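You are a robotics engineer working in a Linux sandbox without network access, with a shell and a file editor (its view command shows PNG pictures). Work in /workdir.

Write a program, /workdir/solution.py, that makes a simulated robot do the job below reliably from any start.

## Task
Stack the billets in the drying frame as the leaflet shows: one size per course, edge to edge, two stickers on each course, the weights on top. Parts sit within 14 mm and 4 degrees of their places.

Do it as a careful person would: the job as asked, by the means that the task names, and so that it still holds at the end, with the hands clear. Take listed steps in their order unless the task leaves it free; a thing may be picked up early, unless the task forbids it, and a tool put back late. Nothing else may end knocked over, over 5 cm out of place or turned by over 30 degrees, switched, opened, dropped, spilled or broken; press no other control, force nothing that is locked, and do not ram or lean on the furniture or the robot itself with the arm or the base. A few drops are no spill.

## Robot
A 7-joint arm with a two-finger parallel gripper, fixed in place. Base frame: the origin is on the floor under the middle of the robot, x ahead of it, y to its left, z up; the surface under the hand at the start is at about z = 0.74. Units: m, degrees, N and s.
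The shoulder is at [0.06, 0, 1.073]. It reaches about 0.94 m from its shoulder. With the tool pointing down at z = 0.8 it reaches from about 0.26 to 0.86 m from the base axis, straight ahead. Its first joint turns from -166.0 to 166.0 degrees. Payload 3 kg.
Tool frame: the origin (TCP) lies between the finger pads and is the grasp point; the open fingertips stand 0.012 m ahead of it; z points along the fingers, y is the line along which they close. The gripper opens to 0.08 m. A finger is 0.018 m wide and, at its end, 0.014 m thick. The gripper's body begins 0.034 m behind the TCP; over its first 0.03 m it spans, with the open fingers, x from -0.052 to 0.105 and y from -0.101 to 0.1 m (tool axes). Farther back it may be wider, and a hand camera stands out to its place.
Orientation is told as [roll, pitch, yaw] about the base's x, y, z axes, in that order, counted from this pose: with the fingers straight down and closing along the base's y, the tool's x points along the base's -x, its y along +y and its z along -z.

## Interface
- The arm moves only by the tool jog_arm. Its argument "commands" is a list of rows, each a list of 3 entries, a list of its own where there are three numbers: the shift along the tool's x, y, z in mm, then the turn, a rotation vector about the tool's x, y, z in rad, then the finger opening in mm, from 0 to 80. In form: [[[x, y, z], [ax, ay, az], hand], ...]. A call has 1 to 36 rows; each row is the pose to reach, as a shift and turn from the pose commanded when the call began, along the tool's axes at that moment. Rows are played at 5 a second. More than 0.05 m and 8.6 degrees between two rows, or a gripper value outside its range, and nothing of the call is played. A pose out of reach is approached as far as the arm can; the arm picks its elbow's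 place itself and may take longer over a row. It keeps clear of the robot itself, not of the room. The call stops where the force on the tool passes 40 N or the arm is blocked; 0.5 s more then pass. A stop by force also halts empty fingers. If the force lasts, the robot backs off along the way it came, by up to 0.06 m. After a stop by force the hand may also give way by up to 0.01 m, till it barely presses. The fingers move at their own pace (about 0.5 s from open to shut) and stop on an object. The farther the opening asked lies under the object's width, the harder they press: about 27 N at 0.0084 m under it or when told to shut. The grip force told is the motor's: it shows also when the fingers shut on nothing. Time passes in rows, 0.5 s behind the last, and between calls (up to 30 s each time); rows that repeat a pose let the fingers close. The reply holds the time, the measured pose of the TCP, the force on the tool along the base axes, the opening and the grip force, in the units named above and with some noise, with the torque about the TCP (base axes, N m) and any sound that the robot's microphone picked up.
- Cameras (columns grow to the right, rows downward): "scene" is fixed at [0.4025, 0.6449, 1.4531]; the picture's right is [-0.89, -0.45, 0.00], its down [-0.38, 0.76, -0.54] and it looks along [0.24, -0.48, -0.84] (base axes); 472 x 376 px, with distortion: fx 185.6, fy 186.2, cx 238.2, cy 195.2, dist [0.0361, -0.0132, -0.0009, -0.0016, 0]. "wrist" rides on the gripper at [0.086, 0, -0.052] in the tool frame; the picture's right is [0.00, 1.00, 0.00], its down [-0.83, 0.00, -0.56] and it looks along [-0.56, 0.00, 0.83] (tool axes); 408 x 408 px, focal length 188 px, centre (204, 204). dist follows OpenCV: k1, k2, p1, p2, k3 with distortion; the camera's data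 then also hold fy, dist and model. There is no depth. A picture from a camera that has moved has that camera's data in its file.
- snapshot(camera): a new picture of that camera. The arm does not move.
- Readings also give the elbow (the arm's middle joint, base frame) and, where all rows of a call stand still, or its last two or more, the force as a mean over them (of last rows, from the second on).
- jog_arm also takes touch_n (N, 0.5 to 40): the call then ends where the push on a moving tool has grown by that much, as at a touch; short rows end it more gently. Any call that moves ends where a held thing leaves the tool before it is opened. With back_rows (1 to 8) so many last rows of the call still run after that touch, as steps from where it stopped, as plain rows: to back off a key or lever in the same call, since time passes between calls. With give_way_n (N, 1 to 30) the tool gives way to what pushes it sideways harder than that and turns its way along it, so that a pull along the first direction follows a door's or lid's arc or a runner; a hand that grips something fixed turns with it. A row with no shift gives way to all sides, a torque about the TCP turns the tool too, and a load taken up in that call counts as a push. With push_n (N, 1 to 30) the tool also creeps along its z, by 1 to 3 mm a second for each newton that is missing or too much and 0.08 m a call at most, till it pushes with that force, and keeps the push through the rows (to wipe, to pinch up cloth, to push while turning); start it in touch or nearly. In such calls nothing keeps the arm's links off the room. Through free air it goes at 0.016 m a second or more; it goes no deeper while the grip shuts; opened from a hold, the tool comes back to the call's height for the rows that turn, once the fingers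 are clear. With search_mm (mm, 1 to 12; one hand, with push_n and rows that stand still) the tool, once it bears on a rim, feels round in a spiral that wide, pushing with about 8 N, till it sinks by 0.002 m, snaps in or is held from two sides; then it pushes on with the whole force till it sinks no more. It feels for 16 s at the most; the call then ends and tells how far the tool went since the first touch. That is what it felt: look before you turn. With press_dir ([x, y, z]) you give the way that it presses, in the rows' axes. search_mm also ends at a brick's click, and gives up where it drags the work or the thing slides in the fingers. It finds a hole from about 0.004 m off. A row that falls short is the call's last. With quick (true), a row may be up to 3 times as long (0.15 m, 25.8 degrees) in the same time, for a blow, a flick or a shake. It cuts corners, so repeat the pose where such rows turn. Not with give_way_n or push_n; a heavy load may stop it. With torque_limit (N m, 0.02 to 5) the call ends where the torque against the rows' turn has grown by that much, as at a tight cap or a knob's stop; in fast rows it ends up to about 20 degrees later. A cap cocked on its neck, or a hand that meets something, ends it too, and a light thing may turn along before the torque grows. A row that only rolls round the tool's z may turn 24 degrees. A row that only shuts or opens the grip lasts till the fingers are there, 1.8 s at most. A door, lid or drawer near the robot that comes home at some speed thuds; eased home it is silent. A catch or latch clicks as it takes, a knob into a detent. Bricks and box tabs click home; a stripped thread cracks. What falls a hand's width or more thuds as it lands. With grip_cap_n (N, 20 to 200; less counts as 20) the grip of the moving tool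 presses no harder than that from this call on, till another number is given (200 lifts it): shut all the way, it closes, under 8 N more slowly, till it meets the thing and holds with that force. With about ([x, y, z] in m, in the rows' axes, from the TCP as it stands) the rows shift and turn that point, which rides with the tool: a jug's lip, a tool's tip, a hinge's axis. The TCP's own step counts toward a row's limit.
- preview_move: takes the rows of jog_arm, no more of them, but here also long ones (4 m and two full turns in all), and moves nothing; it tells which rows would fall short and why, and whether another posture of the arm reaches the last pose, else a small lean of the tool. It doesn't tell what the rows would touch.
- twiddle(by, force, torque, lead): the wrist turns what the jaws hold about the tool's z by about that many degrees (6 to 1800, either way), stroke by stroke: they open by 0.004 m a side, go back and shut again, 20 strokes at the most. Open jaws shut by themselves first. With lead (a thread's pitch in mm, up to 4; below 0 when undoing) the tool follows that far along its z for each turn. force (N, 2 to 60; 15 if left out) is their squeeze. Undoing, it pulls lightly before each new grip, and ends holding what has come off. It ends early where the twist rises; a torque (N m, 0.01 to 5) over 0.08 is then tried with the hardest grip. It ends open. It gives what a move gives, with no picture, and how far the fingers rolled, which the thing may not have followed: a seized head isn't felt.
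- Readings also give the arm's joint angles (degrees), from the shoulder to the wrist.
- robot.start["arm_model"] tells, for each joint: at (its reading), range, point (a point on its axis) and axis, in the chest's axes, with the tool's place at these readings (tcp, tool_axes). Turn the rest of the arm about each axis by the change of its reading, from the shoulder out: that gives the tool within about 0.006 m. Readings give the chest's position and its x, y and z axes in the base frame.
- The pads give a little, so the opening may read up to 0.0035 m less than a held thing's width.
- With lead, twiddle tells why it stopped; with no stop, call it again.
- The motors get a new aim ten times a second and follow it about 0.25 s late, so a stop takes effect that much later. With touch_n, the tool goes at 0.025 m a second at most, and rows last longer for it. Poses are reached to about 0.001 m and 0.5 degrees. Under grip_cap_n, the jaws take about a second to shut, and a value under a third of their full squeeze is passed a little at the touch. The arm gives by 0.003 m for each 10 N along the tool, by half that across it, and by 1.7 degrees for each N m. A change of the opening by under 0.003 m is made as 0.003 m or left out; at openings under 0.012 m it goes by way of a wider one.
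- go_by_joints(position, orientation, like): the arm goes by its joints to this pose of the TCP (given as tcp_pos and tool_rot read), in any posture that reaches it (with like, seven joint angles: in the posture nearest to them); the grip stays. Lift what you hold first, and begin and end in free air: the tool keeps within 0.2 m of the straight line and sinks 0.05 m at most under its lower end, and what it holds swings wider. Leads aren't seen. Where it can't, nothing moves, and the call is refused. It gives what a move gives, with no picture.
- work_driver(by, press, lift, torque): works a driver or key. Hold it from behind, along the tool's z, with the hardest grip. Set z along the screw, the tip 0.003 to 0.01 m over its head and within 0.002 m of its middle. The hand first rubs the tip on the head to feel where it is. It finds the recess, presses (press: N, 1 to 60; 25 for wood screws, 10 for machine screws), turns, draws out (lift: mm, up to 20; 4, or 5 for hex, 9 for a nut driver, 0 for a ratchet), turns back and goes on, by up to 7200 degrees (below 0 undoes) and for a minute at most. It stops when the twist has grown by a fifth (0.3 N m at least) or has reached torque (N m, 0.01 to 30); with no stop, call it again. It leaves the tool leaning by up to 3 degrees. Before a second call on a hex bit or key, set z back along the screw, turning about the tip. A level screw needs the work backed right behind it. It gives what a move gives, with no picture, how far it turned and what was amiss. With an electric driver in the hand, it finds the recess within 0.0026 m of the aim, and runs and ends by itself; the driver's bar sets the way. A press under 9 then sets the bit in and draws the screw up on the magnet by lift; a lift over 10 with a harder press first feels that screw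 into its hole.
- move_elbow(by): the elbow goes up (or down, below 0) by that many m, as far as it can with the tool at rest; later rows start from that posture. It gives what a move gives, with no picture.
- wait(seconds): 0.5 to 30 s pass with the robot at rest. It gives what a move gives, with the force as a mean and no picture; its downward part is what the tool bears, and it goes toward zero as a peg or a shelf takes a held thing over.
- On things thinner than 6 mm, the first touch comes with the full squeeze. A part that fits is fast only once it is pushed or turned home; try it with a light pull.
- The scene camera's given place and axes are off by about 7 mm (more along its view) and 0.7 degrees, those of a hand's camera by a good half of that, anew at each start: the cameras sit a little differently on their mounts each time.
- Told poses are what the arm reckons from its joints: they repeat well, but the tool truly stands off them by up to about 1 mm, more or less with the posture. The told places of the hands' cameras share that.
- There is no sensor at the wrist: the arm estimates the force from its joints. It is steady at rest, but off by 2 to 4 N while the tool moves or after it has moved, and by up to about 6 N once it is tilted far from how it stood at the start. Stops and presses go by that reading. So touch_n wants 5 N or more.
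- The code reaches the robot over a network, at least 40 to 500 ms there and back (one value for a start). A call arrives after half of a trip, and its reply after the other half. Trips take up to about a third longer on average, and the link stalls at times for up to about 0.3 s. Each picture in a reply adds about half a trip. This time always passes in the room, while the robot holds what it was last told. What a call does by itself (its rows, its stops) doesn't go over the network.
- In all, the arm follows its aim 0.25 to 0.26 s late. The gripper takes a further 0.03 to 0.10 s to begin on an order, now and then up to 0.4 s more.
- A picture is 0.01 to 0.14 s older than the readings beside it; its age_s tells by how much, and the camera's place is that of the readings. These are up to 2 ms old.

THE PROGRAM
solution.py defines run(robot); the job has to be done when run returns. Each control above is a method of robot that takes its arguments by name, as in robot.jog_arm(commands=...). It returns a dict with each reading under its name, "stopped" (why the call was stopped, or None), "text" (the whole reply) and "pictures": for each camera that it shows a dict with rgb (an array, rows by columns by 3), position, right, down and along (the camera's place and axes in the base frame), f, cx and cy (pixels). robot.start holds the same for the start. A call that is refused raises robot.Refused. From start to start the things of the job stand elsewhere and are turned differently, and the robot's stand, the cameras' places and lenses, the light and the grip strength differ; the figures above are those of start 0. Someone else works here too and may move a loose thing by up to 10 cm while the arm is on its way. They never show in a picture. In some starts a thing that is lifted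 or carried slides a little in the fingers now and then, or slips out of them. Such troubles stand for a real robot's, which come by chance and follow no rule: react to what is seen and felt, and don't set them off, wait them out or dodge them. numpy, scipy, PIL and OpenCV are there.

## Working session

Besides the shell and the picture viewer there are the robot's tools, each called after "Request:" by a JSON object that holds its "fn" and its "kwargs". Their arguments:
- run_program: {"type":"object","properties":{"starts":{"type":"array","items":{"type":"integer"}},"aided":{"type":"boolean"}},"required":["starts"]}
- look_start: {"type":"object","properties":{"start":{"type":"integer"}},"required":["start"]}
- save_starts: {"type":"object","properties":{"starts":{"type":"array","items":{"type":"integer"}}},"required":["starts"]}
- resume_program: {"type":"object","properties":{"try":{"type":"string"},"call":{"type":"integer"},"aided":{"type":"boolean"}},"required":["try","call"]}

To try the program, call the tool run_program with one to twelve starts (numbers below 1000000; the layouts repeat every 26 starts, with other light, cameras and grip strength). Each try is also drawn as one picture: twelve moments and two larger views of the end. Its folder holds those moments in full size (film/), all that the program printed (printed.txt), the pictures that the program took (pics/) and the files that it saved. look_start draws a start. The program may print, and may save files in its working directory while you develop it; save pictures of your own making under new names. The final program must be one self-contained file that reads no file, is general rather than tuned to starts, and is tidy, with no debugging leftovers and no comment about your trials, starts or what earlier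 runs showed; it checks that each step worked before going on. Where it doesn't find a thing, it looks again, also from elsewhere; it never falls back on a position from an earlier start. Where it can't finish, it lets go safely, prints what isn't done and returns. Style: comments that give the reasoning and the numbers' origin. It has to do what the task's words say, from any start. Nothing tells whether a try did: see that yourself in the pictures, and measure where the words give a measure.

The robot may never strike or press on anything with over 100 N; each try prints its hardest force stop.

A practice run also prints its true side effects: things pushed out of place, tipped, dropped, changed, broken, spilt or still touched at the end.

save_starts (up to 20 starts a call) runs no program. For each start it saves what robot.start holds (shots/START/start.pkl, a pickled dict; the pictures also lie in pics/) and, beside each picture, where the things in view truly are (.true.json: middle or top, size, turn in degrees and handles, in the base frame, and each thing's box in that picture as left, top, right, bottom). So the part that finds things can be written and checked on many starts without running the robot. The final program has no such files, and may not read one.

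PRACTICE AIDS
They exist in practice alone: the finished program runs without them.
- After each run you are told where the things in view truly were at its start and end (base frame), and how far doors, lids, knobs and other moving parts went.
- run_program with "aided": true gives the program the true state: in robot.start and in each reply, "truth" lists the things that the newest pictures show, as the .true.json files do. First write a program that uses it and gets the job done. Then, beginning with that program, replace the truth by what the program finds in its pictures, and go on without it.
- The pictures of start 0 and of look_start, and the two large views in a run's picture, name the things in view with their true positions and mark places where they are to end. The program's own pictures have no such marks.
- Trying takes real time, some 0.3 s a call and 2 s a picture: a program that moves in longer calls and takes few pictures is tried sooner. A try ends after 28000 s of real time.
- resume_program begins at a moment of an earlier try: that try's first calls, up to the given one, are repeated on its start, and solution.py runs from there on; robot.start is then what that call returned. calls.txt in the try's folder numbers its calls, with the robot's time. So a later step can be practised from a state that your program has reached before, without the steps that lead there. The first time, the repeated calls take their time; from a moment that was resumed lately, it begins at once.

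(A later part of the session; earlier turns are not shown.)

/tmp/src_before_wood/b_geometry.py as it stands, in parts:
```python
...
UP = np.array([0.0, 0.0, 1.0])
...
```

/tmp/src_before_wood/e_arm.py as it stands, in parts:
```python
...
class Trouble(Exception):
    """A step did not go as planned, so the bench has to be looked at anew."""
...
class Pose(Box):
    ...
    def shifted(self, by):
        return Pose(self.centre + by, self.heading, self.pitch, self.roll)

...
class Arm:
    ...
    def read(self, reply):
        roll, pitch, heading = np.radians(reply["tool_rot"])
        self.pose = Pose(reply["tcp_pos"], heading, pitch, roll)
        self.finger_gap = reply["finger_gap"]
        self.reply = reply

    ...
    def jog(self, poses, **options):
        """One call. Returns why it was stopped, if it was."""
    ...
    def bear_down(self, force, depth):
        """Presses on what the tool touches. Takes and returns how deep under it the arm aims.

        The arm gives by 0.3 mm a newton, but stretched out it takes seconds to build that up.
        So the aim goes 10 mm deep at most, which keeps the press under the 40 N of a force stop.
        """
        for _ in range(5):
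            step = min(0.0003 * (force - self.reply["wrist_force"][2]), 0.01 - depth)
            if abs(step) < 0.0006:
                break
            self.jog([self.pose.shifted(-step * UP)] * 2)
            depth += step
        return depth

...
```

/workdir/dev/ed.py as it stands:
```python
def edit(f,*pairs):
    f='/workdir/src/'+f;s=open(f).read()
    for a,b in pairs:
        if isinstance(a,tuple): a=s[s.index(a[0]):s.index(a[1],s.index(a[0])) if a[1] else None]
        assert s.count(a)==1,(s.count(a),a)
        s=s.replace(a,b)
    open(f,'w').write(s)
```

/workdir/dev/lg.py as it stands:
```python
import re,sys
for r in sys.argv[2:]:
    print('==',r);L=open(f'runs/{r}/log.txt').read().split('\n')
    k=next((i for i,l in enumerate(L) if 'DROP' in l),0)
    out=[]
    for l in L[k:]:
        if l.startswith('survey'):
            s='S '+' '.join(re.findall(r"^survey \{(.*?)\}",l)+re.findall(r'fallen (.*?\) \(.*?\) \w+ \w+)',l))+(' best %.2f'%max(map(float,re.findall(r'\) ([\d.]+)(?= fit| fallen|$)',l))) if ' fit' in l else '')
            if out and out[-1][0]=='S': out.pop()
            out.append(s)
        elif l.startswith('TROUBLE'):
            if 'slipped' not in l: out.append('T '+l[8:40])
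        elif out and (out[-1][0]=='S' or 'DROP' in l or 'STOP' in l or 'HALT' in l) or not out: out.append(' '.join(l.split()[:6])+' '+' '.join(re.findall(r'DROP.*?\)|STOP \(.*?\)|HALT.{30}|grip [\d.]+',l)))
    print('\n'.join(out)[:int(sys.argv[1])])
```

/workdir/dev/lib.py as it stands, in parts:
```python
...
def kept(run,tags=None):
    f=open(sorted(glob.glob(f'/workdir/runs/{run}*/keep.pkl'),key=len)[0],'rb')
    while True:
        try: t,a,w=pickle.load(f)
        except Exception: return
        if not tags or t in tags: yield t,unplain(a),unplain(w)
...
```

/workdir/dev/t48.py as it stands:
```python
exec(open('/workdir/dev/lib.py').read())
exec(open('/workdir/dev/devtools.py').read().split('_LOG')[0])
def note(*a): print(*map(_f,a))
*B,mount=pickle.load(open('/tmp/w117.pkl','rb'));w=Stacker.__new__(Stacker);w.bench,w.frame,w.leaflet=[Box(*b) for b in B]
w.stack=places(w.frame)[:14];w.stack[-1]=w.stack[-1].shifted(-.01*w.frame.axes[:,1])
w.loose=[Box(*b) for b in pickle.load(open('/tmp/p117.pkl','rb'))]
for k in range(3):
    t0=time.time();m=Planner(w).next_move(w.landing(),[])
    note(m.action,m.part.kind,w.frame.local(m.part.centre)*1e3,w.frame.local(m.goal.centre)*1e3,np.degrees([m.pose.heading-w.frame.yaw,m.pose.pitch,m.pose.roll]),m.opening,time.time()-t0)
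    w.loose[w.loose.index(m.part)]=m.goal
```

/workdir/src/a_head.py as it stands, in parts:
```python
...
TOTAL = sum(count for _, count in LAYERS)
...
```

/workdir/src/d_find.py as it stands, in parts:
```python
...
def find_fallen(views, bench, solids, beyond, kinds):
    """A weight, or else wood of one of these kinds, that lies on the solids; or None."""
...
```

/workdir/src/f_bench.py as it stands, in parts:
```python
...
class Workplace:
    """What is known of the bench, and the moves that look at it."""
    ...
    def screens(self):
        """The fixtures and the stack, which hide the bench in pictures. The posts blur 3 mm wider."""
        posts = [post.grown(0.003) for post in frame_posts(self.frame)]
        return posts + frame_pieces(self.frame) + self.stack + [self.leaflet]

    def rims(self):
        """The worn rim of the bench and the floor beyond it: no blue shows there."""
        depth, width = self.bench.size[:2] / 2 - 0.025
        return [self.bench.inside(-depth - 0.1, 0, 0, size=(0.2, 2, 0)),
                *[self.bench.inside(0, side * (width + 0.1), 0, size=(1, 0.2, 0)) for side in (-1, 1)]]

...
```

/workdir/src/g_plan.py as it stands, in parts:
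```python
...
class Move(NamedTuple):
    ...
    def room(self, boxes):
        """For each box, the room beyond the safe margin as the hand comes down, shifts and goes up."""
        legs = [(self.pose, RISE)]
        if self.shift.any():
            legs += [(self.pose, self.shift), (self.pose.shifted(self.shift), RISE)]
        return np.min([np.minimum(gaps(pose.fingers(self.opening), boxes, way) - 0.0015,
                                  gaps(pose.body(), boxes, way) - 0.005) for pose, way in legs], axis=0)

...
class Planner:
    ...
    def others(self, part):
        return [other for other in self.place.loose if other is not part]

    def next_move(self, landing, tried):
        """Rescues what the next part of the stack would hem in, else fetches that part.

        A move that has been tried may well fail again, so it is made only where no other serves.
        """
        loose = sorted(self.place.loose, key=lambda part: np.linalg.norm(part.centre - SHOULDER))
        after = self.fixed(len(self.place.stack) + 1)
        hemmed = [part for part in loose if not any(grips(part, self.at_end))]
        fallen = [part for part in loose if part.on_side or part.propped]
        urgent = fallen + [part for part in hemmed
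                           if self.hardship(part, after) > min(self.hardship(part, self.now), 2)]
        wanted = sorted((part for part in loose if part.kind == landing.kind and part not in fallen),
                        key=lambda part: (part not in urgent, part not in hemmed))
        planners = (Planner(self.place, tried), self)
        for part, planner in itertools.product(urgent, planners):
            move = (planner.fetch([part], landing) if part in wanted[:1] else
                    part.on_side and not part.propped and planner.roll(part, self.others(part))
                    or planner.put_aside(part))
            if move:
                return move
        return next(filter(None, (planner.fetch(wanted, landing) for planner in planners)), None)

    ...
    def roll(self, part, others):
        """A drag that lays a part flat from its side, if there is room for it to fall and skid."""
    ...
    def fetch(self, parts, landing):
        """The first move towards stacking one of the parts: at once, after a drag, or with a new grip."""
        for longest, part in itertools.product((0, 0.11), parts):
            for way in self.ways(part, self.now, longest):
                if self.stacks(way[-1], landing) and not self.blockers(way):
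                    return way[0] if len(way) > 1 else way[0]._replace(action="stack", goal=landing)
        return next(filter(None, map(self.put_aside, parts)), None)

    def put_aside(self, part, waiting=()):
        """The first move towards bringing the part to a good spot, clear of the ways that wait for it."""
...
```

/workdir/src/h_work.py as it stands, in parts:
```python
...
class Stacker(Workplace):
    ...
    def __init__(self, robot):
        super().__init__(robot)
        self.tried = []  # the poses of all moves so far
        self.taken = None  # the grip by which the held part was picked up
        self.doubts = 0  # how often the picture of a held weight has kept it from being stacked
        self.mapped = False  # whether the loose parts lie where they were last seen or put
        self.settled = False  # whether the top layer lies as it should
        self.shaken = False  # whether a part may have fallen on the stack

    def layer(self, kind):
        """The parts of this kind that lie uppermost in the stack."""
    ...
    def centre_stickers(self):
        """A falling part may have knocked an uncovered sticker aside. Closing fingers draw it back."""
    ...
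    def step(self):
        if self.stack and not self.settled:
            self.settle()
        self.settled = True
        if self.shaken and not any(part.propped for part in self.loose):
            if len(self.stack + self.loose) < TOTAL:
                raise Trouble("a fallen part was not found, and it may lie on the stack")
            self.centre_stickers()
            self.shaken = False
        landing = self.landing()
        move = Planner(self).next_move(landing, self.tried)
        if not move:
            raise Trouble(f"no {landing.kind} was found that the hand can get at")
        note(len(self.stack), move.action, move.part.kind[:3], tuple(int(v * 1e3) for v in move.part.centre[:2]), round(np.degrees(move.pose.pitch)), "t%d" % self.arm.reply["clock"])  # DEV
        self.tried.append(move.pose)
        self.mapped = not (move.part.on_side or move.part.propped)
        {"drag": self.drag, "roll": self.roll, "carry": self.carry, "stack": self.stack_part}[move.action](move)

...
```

```bash
cd /workdir; python dev/lg.py 1300 050_start1 050_start5 050_start8 050_start14 050_start17 050_start22
```

```text
== 050_start1
5 stack sti (620 -199) 14 grip 24.1 DROP travel sticker (-128.8 212.3 250.1)
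S 
5 stack sti (620 -149) 14 grip 24.1
13 stack wid (439 -281) 0 grip 57.8 DROP over wide billet (43.4 -66.6 213.3)
S 'wide billet': 1 wide billet 58.0 (42.2 -66.8 124.9) (179.1 -0.05 -0.12) False False best 0.84
13 carry wid (444 111) 0 grip 57.8
S 
13 stack wid (448 -285) 0 grip 57.8
15 stack wid (411 266) 0 grip 57.8 DROP over wide billet (-10.1 62.5 179.0)
S 'wide billet': 1 wide billet 58.0 (-11.3 62.5 125.0) (-179.8 0.00 0.00) False True best 0.91
16 stack sti (766 325) 0 grip 24.3
18 stack wei (415 -261) 22 grip 24.9 HALT stopped in row 3: it sank and
19 stack wei (394 -372) 22 grip 24.9 HALT stopped in row 3: it sank and
== 050_start5
5 stack sti (36 -479) 14 grip 24.2 DROP near sticker (-91.5 116.0 250.6)
S 'sticker': 1 sticker 25.0 (-65.6 78.5 67.2) (-78.4 -0.25 -1.8) False False best 0.80
5 carry sti (414 -339) 14 grip 24.2
S 
5 stack sti (42 -481) 14 grip 24.2
T the narrow billet lies too close
S 
10 stack nar (265 -379) 7 grip 43.8
14 stack wid (742 120) 0 grip 57.8 DROP over wide billet (50.6 9.6 218.9)
S 'wide billet': 1 wide billet 58.0 (48.2 10.2 125.0) (-179.2 -0.01 0.01) False False best 0.81
14 carry wid (378 -212) 0 grip 57.8
S 
14 stack wid (127 -457) 0 grip 57.8
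== 050_start8
4 stack squ (413 -603) 0 grip 34.7 DROP over square billet (-53.3 84.9 221.5)
S 'square billet': 1 square billet 35.0 (-54.6 66.7 41.7) (-0.06 10.1 -1.3) False False best 0.75
T no square billet was found that 
S 'square billet': 1 square billet 35.0 (-54.2 67.0 41.8) (180.0 -10.2 0.38) False False best 0.77
T no square billet was found that 
S 'square billet': 1 square billet 35.0 (-54.3 66.7 42.2) (180.0 -10.1 1.4) False False best 0.72
T no square billet was found that 
S 'square billet': 1 square billet 35.0 (-54.7 66.8 41.5) (-0.06 10.2 -1.5) False False best 0.72
T no square billet was found that 
S 'square billet': 1 square billet 35.0 (-54.4 66.8 41.7) (179.9 -10.3 0.43) False False best 0.77
T no square billet was found that 
== 050_start14
12 stack sti (738 -286) 14 grip 24.5 DROP over sticker (100.5 -53.0 232.1)
S 'sticker': 1 sticker 25.0 (100.7 -62.7 165.0) (92.4 30.2 3.6) False False best 0.79
12 carry sti (479 55) 30 grip 24.7
S 
12 stack sti (476 402) 14 grip 24.5
14 stack wid (557 -335) 0 grip 58.0 DROP near wide billet (-4.2 44.2 250.6)
S 'wide billet': 1 wide billet 58.0 (-5.6 43.0 125.0) (179.6 -0.00 -0.01) False True best 0.97
15 stack wid (591 534) 0 grip 58.0
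17 stack sti (786 271) 0 grip 24.5 DROP near sticker (87.9 -3.8 250.8)
S 'sticker': 1 sticker 25.0 (91.6 3.0 143.0) (-89.8 0.69 3.7) False False best 0.76
17 carry sti (492 -9) 1 grip 24.5
S 
17 stack sti (395 -286) 0 grip 24.5
S 
19 stack wei (418 -259) 22 grip 24.9
S 
19 stack wei (420 -259) 22 grip 25.1 HALT stopped in row 3: it sank and
== 050_start17
5 stack sti (611 -180) 14 grip 24.0 DROP over sticker (-104.1 -13.4 207.7)
S 'sticker': 1 best 0.50
T a fallen part was not found, and
S 'sticker': 1 sticker 16.0 (-116.8 -25.9 72.3) (74.3 -0.39 -4.9) False False best 0.95
5 carry sti (614 122) 0 grip 15.2
S 
5 roll sti (390 -290) 12 
S 
5 stack sti (390 -282) 14 grip 24.0
10 stack nar (437 -135) 0 HALT stopped in row 22: the arm wa STOP (0.19 0.14 3.3) HALT stopped in row 2: the arm was STOP (2.5 0.24 3.3) grip 43.6
13 stack wid (376 -305) 0 grip 57.6 DROP over wide billet (2.7 -69.0 236.4)
S 'wide billet': 1 wide billet 58.0 (-0.67 -64.7 124.9) (-3.6 -0.05 -0.08) False False best 0.72
13 carry wid (497 158) 0 grip 57.6
S 
13 stack wid (382 -298) 0 grip 57.6
15 stack wid (475 326) 0 grip 57.6 DROP over wide billet (-21.8 61.2 241.8)
S 'wide billet': 1 wide billet 58.0 (-27.5 61.3 125.0) (-177.4 -0.01 -0.09) False True best 0.91
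16 drag sti (803 427) 25 
== 050_start22
3 stack squ (680 29) 0 grip 35.0 DROP near square billet (-10.3 80.2 248.6)
S 'square billet': 1 square billet 35.0 (-2.3 41.5 44.5) (178.6 -0.18 0.03) False True best 0.96
4 stack squ (872 -23) -14 grip 35.0
14 stack wid (16 657) 0 grip 57.8 DROP over wide billet (31.1 11.8 159.5)
S 'wide billet': 1 wide billet 58.0 (30.6 11.8 125.0) (179.6 0.00 0.00) False True best 0.88
15 drag wid (241 449) -12 HALT stopped in row 2: the force o
S 
15 drag wid (266 477) -12 
T the arm fell short (267.0 181.2 
S 
16 drag sti (849 277) -17 
17 stack sti (343 705) 0 grip 24.3 DROP over sticker (100.5 -40.0 211.6)
S 'sticker': 1 sticker 25.0 (98.8 -36.4 170.2) (92.3 16.9 -1.2) False False best 0.80
17 carry sti (298 274) 17 grip 23.9
S 
17 stack sti (497 43) 0 grip 24.3
19 drag wei (601 572) -12 HALT stopped in row 2: the force o
T a weight is not where it was (56
S 
19 drag wei (598 569) -12 
```

```bash
cd /workdir && grep -h -A2 "HALT stopped in row 2: the force" runs/050_start22/log.txt | cut -c1-620; grep -h "the arm wa" runs/050_start17/log.txt | cut -c1-700
```

```text
15 drag wid (241 449) -12 t1292 see (0.62 0.12) -0.08 1.0 see (-1.1 0.40) -0.10 1.0 top (0.14 -0.50 -0.79) p 8.0 3.2 p 7.1 3.2 HALT stopped in row 2: the force on the tool passed its limit at 40 N (the readings are from after the stop); the c () from (347.0 556.5 771.5) (-3.2 -2.6 7.1) at (2.4 2.9 -0.10) aim (24.3 26.5 0.00) (0.50 0.00 1.1) 1326.5 dragged (-95.3 -102.5 -0.10) (0.50 0.00 1.1) stopped in row 2: the force on the tool passed its limit at 40 N (the readings are from after the stop); the commanded pose is now the measured one frame (0.20 0.22) -0.03 81 1.0
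survey {} ()
15 drag wid (266 477) -12 t1401 see (0.01 0.67) 0.00 1.0 see (-1.3 -0.07) -0.08 0.99 top (-0.51 -0.02 -0.49) p 9.5 2.8 p 7.5 2.8 p 9.0 2.8 p 8.6 2.8 dragged (0.11 -0.30 -0.40) (-2.3 -2.2 5.6) None
--
19 drag wei (601 572) -12 t2107 see (-0.07 -0.87) 0.01 1.0 see (0.08 0.22) 0.06 1.0 top (-0.00 0.52 0.21) HALT stopped in row 2: the force on the tool passed its limit at 40 N (the readings are from after the stop); the c () from (608.3 579.5 768.4) (0.40 0.40 6.0) at (0.40 0.80 0.20) aim (0.00 0.00 -3.2) (-0.30 -2.4 0.70) 2131.1 p 0.70 10.0 p 2.1 10.0 dragged (1.2 0.51 -0.20) (-0.30 0.00 0.60) None
19 stack wei (566 532) 22 t2138 see (0.00 0.00) 0.00 0
TROUBLE a weight is not where it was (564.4 534.1 989.3) (1.0 0.30 -0.30) 2144.1 (out of reach, approached as far as the arm can: row 1) frame (0.04 -0.07) 0.00 59 1.0
10 stack nar (437 -135) 0 t1243 see (1.7 7.8) -2.1 1.0 see (-1.2 0.58) 0.01 1.0 HALT stopped in row 22: the arm was blocked (forearm on something outside); the commanded pose is now the measured  (touch_n) from (410.5 -127.5 839.7) (-0.50 -1.3 1.8) at (-0.40 -0.20 -76.7) aim (-0.59 -0.34 -80.0) (-1.0 -1.3 2.6) 1263.1 STOP (0.19 0.14 3.3) (-1.0 -1.3 2.6) (0.14 0.05 0.08) HALT stopped in row 2: the arm was blocked (forearm on something outside); the commanded pose is now the measured o (touch_n) from (410.1 -127.7 763.0) (-1.0 -1.3 2.6) at (2.3 0.10 0.00) aim (-0.19 -0.14 -3.3) (-1.8 -2.5 2.0) 1264.1 STOP (2.5 0.24 3.3) (-1.8 -2.5 2.0) (0.28 0.07 0.08) grip 43.6 41.0 T (2 0 1) 0 down (1.2 0.25
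```

```bash
cd /workdir && cat > /tmp/e8.py <<'E'
exec(open('/workdir/dev/ed.py').read())
edit('e_arm.py',
('So the aim goes 10 mm deep at most, which keeps the press under the 40 N of a force stop.','So the aim goes 8 mm deep at most: with the first touch that makes 33 N, short of a force stop.'),
('0.01 - depth)','0.008 - depth)'),
('''            self.jog([self.pose.shifted(-step * UP)] * 2)
            depth += step
''','''            if self.jog([self.pose.shifted(-step * UP)] * 2):
                return 0  # a stop ends the press
            depth += step
'''))
E
python /tmp/e8.py; grep -n "find_propped\|seek_propped\|\.dark" dev/regress.py dev/sim.py | head; (OMP_NUM_THREADS=1 timeout 570 python dev/sim.py "[0]" "list(range(0,26,2))" > /tmp/sim_a.txt 2>&1 &) ; OMP_NUM_THREADS=1 timeout 560 python dev/regress.py 2>&1 | tail -12 | cut -c1-200; sleep 45; tail -15 /tmp/sim_a.txt | cut -c1-160
```

```text
(7, {}, {}, [('sticker', array([0.825, 0.393]))])
(('019_start1', 1), {}, {}, [('weight', array([ 0.717, -0.177]))])
(('019_start1', 3), {}, {}, [('weight', array([ 0.717, -0.177]))])
(('029_start4', 0), {}, {}, [('weight', array([0.476, 0.609]))])
(('033_start42', 0), {}, {}, [('narrow billet', array([0.445, 0.637])), ('square billet', array([0.5  , 0.485]))])
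(('036_start52', 0), {}, {}, [('weight', array([0.371, 0.419]))])
(('036_start52', 1), {}, {}, [('weight', array([0.371, 0.419]))])
(('036_start52', 2), {}, {}, [('weight', array([0.371, 0.419]))])
(('036_start52', 3), {}, {}, [('weight', array([0.371, 0.419]))])
(('036_start52', 4), {}, {}, [('weight', array([0.371, 0.419]))])
0/0 ok Q cG dG 55/12 Q cG QQ cG dW 30/12 QssNNN dN 29/12 NssWW cW Ws ds 55/12 sGG (34s max 9)
2/0 ok QQQQ cN dQ 80/24 QssNNN dN 30/12 NssWW dW 30/12 Ws dG 30/12 cG ds 80/-17 sG dG 29/-12 G (84s max 8)
4/0 ok QQ cN cW QQQssNNNN ds 30/12 ssWWW ds 80/25 s ds 55/24 sG dG 55/0 G (46s max 5)
6/0 ok  cG dG 29/0 cG ds 130/-12 ds 29/-12 QQ cN ds 55/0 QQ dQ 130/12 QssNNNNs ds 29/-12 sWW dW 54/-12 W ds 105/-12 s ds 30/12 sGG (203s max 35)
8/0 ok Q cG Q dG 54/12 cG QQQssNNN dN 55/12 NssWW cG dW 30/24 WssGG (54s max 11)
10/0 ok  dG 155/12 QQ cG QQQssNNNNssWW dW 55/38 W ds 54/12 s ds 55/12 sGG (38s max 10)
12/0 ok  cs cN Q cs cW QQQ cG dQ 30/12 QssNNNNssWWWssG dG 80/12 G (118s max 23)
14/0 ok Q cG QQQQssNNN cG dN 54/12 Ns ds 105/-17 sWWWs ds 80/25 sG cG G (56s max 11)
16/0 ok Q dW 30/12 Q dN 29/12 cW QQ cN QssNNNNs ds 30/12 sWWW ds 54/12 s ds 104/38 s dG 80/11 G dG 55/12 G (78s max 8)
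18/0 ok QQ cN dW 30/12 Q cW QQ^208ssNNNN^208ssWWW^208s ds 55/12 sGG (27s max 6)
20/0 ok QQ cG QQQssNNN cG dN 29/12 NssWW dW 54/38 Wss dG 104/12 GG (98s max 13)
22/0 ok QQ cG QQQssNNN dN 54/12 NssWW dW 180/-12 W ds 54/-17 s ds 105/25 sG dG 55/-12 G (104s max 14)
```

```bash
cd /workdir && cat dev/t42.py | head -30
```

```text
exec(open('/workdir/dev/lib.py').read())
import os,re
from multiprocessing import Pool
def job(a):
    r,k=a;t,(V,b,stack),(frame,bench,leaf,loose)=nth(r,'resurvey',k)
    w=Workplace.__new__(Workplace);w.frame,w.bench,w.leaflet,w.stack=frame,bench,leaf,stack
    wanted=Counter(p.kind for p in places(frame)[len(stack):]);P=find_parts(V,w.ground(),w.screens(),w.rims(),wanted);miss=wanted-Counter(p.kind for p in P)
    out=[];ims=[];t0=time.time();global note
    def note(*a): out.append((np.round(a[2]).astype(int).tolist(),np.round(a[3]).tolist(),round(float(a[4]),2)))
    s=f'{r} {k} n={len(stack)} {dict(miss)}'
    for _ in range(miss['weight']):
        out.clear()
        x=find_propped(V,w.bench,w.screens()+P,w.rims()+w.room())
        s+='\n   %s %s'%(max(out,key=lambda o:o[2],default=None),sorted([float(o[2]) for o in out])[::-1][:6])
        if x:
            s+=' gap %.1f'%(gap([x],w.screens()+P)*1e3);P.append(x);v=nearest_views(V,x)[0];c=np.clip(v.project(x.centre).astype(int),130,278)
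            ims.append(drawn(v,[x],1,1.3)[c[1]-130:c[1]+130,c[0]-130:c[0]+130])
    return s+' %.0fs'%(time.time()-t0),ims
J=eval(sys.argv[1])
I=[]
with Pool(2) as p:
    for s,ims in p.imap(job,J):
        print(s);I+=ims
if I: show(I,5)
```

```bash
cd /workdir && cat > /tmp/e9.py <<'E'
exec(open('/workdir/dev/ed.py').read())
edit('h_work.py',
('''            if len(self.stack + self.loose) < TOTAL:
                raise Trouble("a fallen part was not found, and it may lie on the stack")
            self.centre_stickers()
            self.shaken = False
''','''            # If four surveys do not show it on the stack, it may yet turn up as the bench empties.
            if len(self.stack + self.loose) < TOTAL and self.searches < 3:
                self.searches += 1
                raise Trouble("a fallen part was not found, and it may lie on the stack")
            self.centre_stickers()
            self.shaken, self.searches = False, 0
'''),
('''        self.shaken = False  # whether a part may have fallen on the stack
''','''        self.shaken = False  # whether a part may have fallen on the stack
        self.searches = 0  # how often that part has been sought in vain
'''))
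E
python /tmp/e9.py; python - <<'E'
import glob,re
J=[]
for r in sorted(glob.glob('/workdir/runs/0[34]*_start*')):
    n=r.split('/')[-1]
    if not '037'<=n[:3]<='043': continue
    try: L=open(r+'/log.txt').read().split('\n')
    except Exception: continue
    if any(' fit' in l for l in L): print(n,sum(' fit' in l for l in L),end='; ')
E
cat > dev/t51.py <<'E'
exec(open('/workdir/dev/lib.py').read())
from multiprocessing import Pool
OLD={}
for f in sorted(glob.glob('/tmp/src_before_wood/*.py')): exec(open(f).read(),OLD)
OLD['note']=OLD['keep']=note
def job(r):
    out=[]
    for t,(V,b,stack),(frame,bench,leaf,loose) in kept(r,['resurvey']):
        if not any(p.propped for p in loose) or len(out)>=2: continue
        w=Workplace.__new__(Workplace);w.frame,w.bench,w.leaflet,w.stack=frame,bench,leaf,stack
        P=[p for p in loose if not p.propped];ref=[p for p in loose if p.propped][0]
        x=find_fallen(V,w.bench,w.screens()+P,w.rims()+w.room(),['weight'])
        out.append((r,(ref.centre*1e3).round().tolist(),x and ((x.centre-ref.centre)*1e3).round(1).tolist()))
    return out
with Pool(2) as p:
    for o in p.imap(job,sys.argv[1:]):
        for l in o: print(l,flush=True)
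E
echo; OMP_NUM_THREADS=1 timeout 500 python dev/t51.py 039_start0 039_start3 039_start8 039_start9 039_start11 039_start17 039_start20 041_start0 041_start10 041_start13 041_start16 041_start21 041_start22 041_start24 041_start9 2>&1 | tail -25
```

```text
038_start1 1; 038_start11 7; 038_start14 9; 038_start20 3; 038_start3 6; 038_start5 1; 038_start8 4; 038_start9 6; 039_start0 15; 039_start11 2; 039_start17 2; 039_start20 2; 039_start3 5; 039_start8 10; 039_start9 2; 041_start0 1; 041_start10 7; 041_start13 16; 041_start16 2; 041_start21 19; 041_start22 5; 041_start24 3; 041_start9 3; 
('039_start0', [446.0, 67.0, 900.0], [0.0, 0.0, 0.0])
('039_start0', [45.0, 203.0, 810.0], None)
('039_start3', [532.0, -60.0, 880.0], [0.0, 0.0, 0.0])
('039_start3', [534.0, -32.0, 879.0], [0.0, 0.0, 0.0])
('039_start9', [382.0, -228.0, 880.0], [0.0, 0.0, 0.0])
('039_start9', [398.0, -253.0, 880.0], [0.0, 0.0, 0.0])
('039_start11', [508.0, 147.0, 880.0], [0.0, 0.0, 0.0])
('039_start11', [505.0, 118.0, 881.0], [0.0, 0.0, 0.0])
('039_start17', [492.0, 308.0, 756.0], [0.0, 0.0, 0.0])
('039_start17', [597.0, 86.0, 926.0], [0.0, 0.0, 0.0])
('039_start20', [562.0, -466.0, 766.0], [0.0, 0.0, 0.0])
('041_start0', [449.0, 118.0, 912.0], [-0.1, 0.3, 0.9])
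('041_start10', [577.0, 219.0, 814.0], [0.0, 0.0, 0.0])
('041_start16', [508.0, -5.0, 895.0], [0.0, 0.0, 0.0])
('041_start21', [701.0, 210.0, 762.0], [0.0, 0.0, 0.0])
('041_start22', [421.0, 395.0, 893.0], [0.0, 0.0, 0.0])
('041_start24', [557.0, -142.0, 753.0], [0.0, 0.0, 0.0])
('041_start24', [557.0, -142.0, 754.0], [-0.1, 0.1, -0.0])
('041_start9', [331.0, -434.0, 769.0], [0.0, 0.0, -0.1])
('041_start9', [271.0, -432.0, 768.0], [0.0, 0.0, 0.0])
```

```bash
cd /workdir && python dev/build.py && python -m py_compile solution.py && cp solution.py /tmp/final_v2.py && grep -n -i -E "DEV|note\(|keep\(|true\(|pickle|open\(|trial|start [0-9]|earlier run|truth" solution.py | cut -c1-140; awk 'length>120' solution.py | wc -l; diff /tmp/final_v1.py solution.py | grep '^>' | cut -c3- | sed -n 1,175p
```

```text
unused ['run']
undefined set()
1897 lines
438:        def misses(trial):
439:            boxes = build(trial)
445:        numbers = least_squares(lambda trial: np.r_[misses(trial)[found], 20 * (trial - start)], numbers,
787:    numbers = least_squares(lambda trial: top_lines(build(*trial), xs, sides * weight.size[1] / 2)[:, 0] - edges,
0
TOTAL = sum(count for _, count in LAYERS)
def smooth(image, sigma):
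    return cv2.GaussianBlur(image, (0, 0), sigma)


        self.tint = smooth(100 * (red - blue) / (red + blue + 40), 0.5)
        # On billets or on the frame, a weight shows by being dark and of no colour, a sticker by being pale.
        self.on_wood = {"weight": -np.maximum(red, blue) - abs(red - blue), "sticker": np.minimum(red, blue)}
    def grain(self):
        """The fine pattern of light and dark on all but the blue, at an even strength. Under 1 % it is noise."""
        grey = np.log(sum(self.colours) + 30)
        fine = smooth(grey, 0.7) - smooth(grey, 3)
        return fine / np.sqrt(smooth(fine ** 2, 3) + 0.01 ** 2) * (self.tint > BLUE)

def relief(views, solids, beyond):
    """At each cell of the map, the height at which the views agree on the grain; NaN if they never do."""
    best, tops = np.full(MAP_SHAPE, 0.2, np.float32), np.full(MAP_SHAPE, np.nan)
    for height in np.arange(0, POST[2] + 0.03, 0.003):
        total, squares, count = np.zeros((3, *MAP_SHAPE), np.float32)
        for laid in maps(views, "grain", reaching(TABLE + height + 0.006, solids) + beyond, [height]):
            count += np.isfinite(laid)
            total += cv2.patchNaNs(laid)
            squares += laid ** 2
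        # The mean product of two views, against their mean square. Faint grain counts for less.
        products = (total ** 2 - squares) / np.maximum(count - 1, 1)
        agreed = smooth(products, 2.5) / smooth(squares + 0.1 * count + 0.3, 2.5)
        tops[agreed > best] = TABLE + height
        best = np.maximum(best, agreed)
    return tops


def find_edges(view, box, others, reach):
    """Seeks the step from the box to what lies behind it, within `reach` pixels of its outline.
    image = view.on_wood.get(box.kind, view.warmth) if box.propped else view.warmth
    profile = np.mean([sample(image, across(steps) + k * tangent[:, None], np.nan) for k in (-1.5, 0, 1.5)], axis=0)
def fit_edges(views, build, start, others, reaches):
        edges = [(view, i, *find_edges(view, box, boxes[:i] + boxes[i + 1:] + others, reach))
    others = reaching(part.top, others) if part.propped else others
        numbers, misses, ends = fit_edges(views, build, (*part.point(along, 0, 0)[:2], 0), others, reaches)
def lying_sizes(kinds):
    """Each kind with its size, as it lies flat and as it lies on its side."""
    return [(kind, np.array(SIZES[kind])[order]) for kind in kinds for order in ([0, 1, 2], [0, 2, 1])]


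    poses = lying_sizes(kind for kind in SIZES if (kind == "weight") == (rough.kind == "weight"))
def propose_fallen_weights(views, bench, solids, beyond):
    """Rough boxes for a weight that lies on the solids, at any height up to the post tops.
    size, covers = SIZES["weight"], []
            covers.append((score, box.shifted((height - size[2]) * UP)))
    boxes = []
    for (_, box), slope in itertools.product(sorted(covers, key=lambda cover: -cover[0])[:4], (0, 0.2, -0.2)):
        numbers, *_ = fit_edges(nearest_views(views, box), build, (*box.centre, box.yaw, slope),
                                reaching(box.top + 0.01, solids), (12, 8, 5, 3))
        boxes += build(numbers)
    return boxes


def propose_fallen_wood(views, bench, solids, beyond, kinds):
    """Rough boxes for wood that lies on the solids. It has their colour, so only its height gives it away."""
    tops, known = relief(views, solids, beyond), np.full(MAP_SHAPE, TABLE, np.float32)
    for corners in sorted((solid.corners() for solid in solids), key=lambda corners: corners[:, 2].max()):
        fill(known, to_cells(corners), corners[:, 2].max())
    # The thinnest wood is 16 mm thick, and the relief spreads each top by some 4 mm.
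    raised = opened((tops > cv2.dilate(known, np.ones((5, 5))) + 0.008) & footprints([bench]), 5)
    gain = np.where(raised, 1, -0.2).astype(np.float32)
    boxes = []
    for contour, (kind, size) in itertools.product(patches(raised), lying_sizes(kinds)):
        score, box = max((best_cover(gain, contour[:, 0], yaw, size) for yaw in directions(contour)),
                         key=lambda cover: cover[0])
        if score > LEAST_PATCH:
            rows, columns = np.nonzero(raised & footprints([box]))
            x, y, z = box.local(np.c_[from_cells(np.c_[columns, rows]), tops[rows, columns]]).T
            top, slope, roll = least_squares(lambda n: n[0] - n[1] * x + n[2] * y - z, (np.median(z), 0, 0),
                                             loss="cauchy", f_scale=0.003).x
            axes = box.axes @ turn("y", np.arctan(slope)) @ turn("x", np.arctan(roll))
            if abs(roll) < 0.5:  # a single edge of something else gives a strip that rolls by 35 degrees or more
                middle = box.point(0, 0, top + 0.002) - axes[:, 2] * size[2] / 2  # its sides draw a top 2 mm down
                boxes.append(Box(middle, axes, size, kind))
    return boxes


def find_fallen(views, bench, solids, beyond, kinds):
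    """A weight, or else wood of one of these kinds, that lies on the solids; or None."""
    if kinds == ["weight"]:
        rough, reaches = propose_fallen_weights(views, bench, solids, beyond), (3, 2.5)
    else:
        rough, reaches = propose_fallen_wood(views, bench, solids, beyond, kinds), (8, 5, 3)
    fits = [refit(nearest_views(views, box), box, solids, reaches) for box in rough]
    part, hits = max(fits, key=lambda fit: fit[1], default=(None, 0))
    return part if hits > 0.6 else None
            return self.fold() > 0.18 - 0.03 * min(np.cos(twist), 0)
    def bear_down(self, force, depth):
        """Presses on what the tool touches. Takes and returns how deep under it the arm aims.

        The arm gives by 0.3 mm a newton, but stretched out it takes seconds to build that up.
        So the aim goes 8 mm deep at most: with the first touch that makes 33 N, short of a force stop.
        """
        for _ in range(5):
            step = min(0.0003 * (force - self.reply["wrist_force"][2]), 0.008 - depth)
            if abs(step) < 0.0006:
            if self.jog([self.pose.shifted(-step * UP)] * 2):
                return 0  # a stop ends the press
            depth += step
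        return depth
    def seek_fallen(self, views, kinds):
        """A part that has slipped from the fingers may lie on other things, or have landed as it should."""
        part = find_fallen(views, self.bench, self.screens() + self.loose, self.rims() + self.room(), kinds)
        if not part:
            return
        offset = place.local(part.centre)
        # A weight has slid down its posts, or a billet lies in its course, where pushes bring it home.
        threaded = part.kind == "weight" and np.linalg.norm(offset) < 0.005
        in_course = (part.kind in BILLETS and self.stack and self.stack[-1].kind == part.kind and not part.on_side
                     and abs(offset[0]) < 0.045 and abs(part.corners()[:, 2].max() - place.top) < 0.005
                     and abs(wrap(part.yaw - place.yaw, np.pi)) < np.radians(10))
        if part.kind == place.kind and (threaded or in_course):
            self.stack.append(place if threaded else place.shifted((part.centre - place.centre) * (1, 1, 0)))
        else:
            self.loose.append(part)
        for _ in range(missing.pop("weight", 0)):
            self.seek_fallen(views, ["weight"])
        if missing:
            self.seek_fallen(views, list(missing))
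    """The hand, so far open, meets the part at `pose` and drags, rolls, carries or stacks it to `goal`."""
        return self.goal.centre - self.part.centre if self.action in ("drag", "roll") else STILL
    level = part.facing(part.yaw)
    across = unit(shift) @ level.axes[:, 1]
        spot = level.point(offset, lead * across, part.size[2] / 2)  # for the tips' lowest edge
        move = Move("drag", level, hand.shifted(spot - hand.point(-0.009 * np.sign(pitch), 0, TIP)), opening,
                    part.shifted(shift)).for_part(part)
        # Beside a part that has fallen on the stack there is no room to spare, so the true places count.
        fallen = any(part.propped for part in place.loose)
        self.now = place.fixtures() + place.stack if fallen else self.fixed(len(place.stack))
    def others(self, part):
        return [other for other in self.place.loose if other is not part]

                    part.on_side and not part.propped and planner.roll(part, self.others(part))
                    or planner.put_aside(part))
    def roll(self, part, others):
        near = self.now + others
        # The tips have to stand out ahead of their lowest edge, or the part's back rises into them.
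        return next((drag._replace(action="roll") for shift in shifts
                     if self.place.holds(part.shifted(2 * shift)) and gap([part.grown(-0.003)], near, 1.5 * shift) > 0
                     for drag in self.untried(drags(part, shift, near))
                     if drag.pose.pitch * drag.pose.axes[:, 0] @ shift > 0), None)
        blocked, spots, others = {}, self.free_spots(part, waiting), self.others(part)
        if spot.on_side and not self.roll(spot, others):
            return False
        place, others = self.place, self.others(part)
        self.searches = 0  # how often that part has been sought in vain
        # The pads give by up to 3.5 mm. A fallen square billet may lie on its side unnoticed, 5 mm narrower.
        if abs(arm.finger_gap - width + 0.00075) > (0.008 if move.part.propped else 0.00275):
    def touch_top(self, move):
        """Sets the fingertips on the part. Returns the move for the part as it is seen now."""
        self.arm.set_opening(move.opening)
        return move

    def roll(self, move):
        """The tips follow the part's edge down as it tips. A square billet's sinks 8 mm before it falls."""
        arm, shift = self.arm, move.shift
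        self.touch_top(move)
        arm.bear_down(9, 0)
        arm.jog([arm.pose.shifted(k * shift - 0.012 * k * k * UP) for k in np.linspace(0.1, 1, 10)], touch_n=20)
        self.lift()

    def drag(self, move):
        arm, shift = self.arm, move.shift
        move = self.touch_top(move)
        start, depth, legs = arm.pose, 0, int(np.linalg.norm(shift) / 0.04) + 1
            depth = arm.bear_down(18 if move.part.kind == "weight" else 9, depth)
            along = self.frame.local((actual if hits > 0.6 else billet).centre)[0]
            if abs(along) > 0.009:  # 14 mm are allowed, and the picture is good to 3
                off = billet.shifted((along - self.frame.local(billet.centre)[0]) * self.frame.axes[:, 0])
                self.push([off], -along * self.frame.axes[:, 0])
```

```bash
cd /workdir && sed -i 's/\btrial\b/guess/g' src/c_vision.py src/d_find.py && cat > /tmp/e10.py <<'E'
exec(open('/workdir/dev/ed.py').read())
edit('h_work.py',
('''        if abs(arm.finger_gap - width + 0.00075) > (0.008 if move.part.propped else 0.00275):
''','''        doubt = 0.005 if move.part.propped else 0
        if not -0.0035 - doubt < arm.finger_gap - width < 0.002 + doubt:
'''))
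edit('g_plan.py',
('''there is no room to spare, so the true places count.''','''there is no room to spare, so the stack counts as it lies.'''),
('''            move = (planner.fetch([part], landing) if part in wanted[:1] else
                    part.on_side and not part.propped and planner.roll(part, self.others(part))
                    or planner.put_aside(part))
''','''            if part in wanted[:1]:
                move = planner.fetch([part], landing)
            else:
                rolls = part.on_side and not part.propped
                move = rolls and planner.roll(part, self.others(part)) or planner.put_aside(part)
'''))
E
python /tmp/e10.py && python dev/build.py && python -m py_compile solution.py && cp solution.py /tmp/final_v2.py && OMP_NUM_THREADS=1 python dev/sim.py "[0]" "[3,21]" | cut -c1-140; python dev/t48.py
```

```text
unused ['run']
undefined set()
1900 lines
3/0 ok Q dW 54/12 Q cN cW QQ cG QssNNNNssWWWs ds 29/25 sG dG 55/12 G (27s max 3)
21/0 ok  cG dG 30/0 QQ cG QQQssNNN dN 54/12 NssWW dW 29/25 W ds 54/-12 s ds 79/25 sGG (44s max 10)
0 failed
drag wide billet (50.6 -6.8 120.2) (52.1 48.1 120.2) (-90.5 10.8 5.5) 0.08 2.0
carry wide billet (52.1 48.1 120.2) (298.1 -150.8 9.0) (178.5 5.4 1.1) 0.06 1.5
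stack wide billet (298.1 -150.8 9.0) (-0.00 8.0 125.0) (174.2 -0.00 0.00) 0.06 0.97
```

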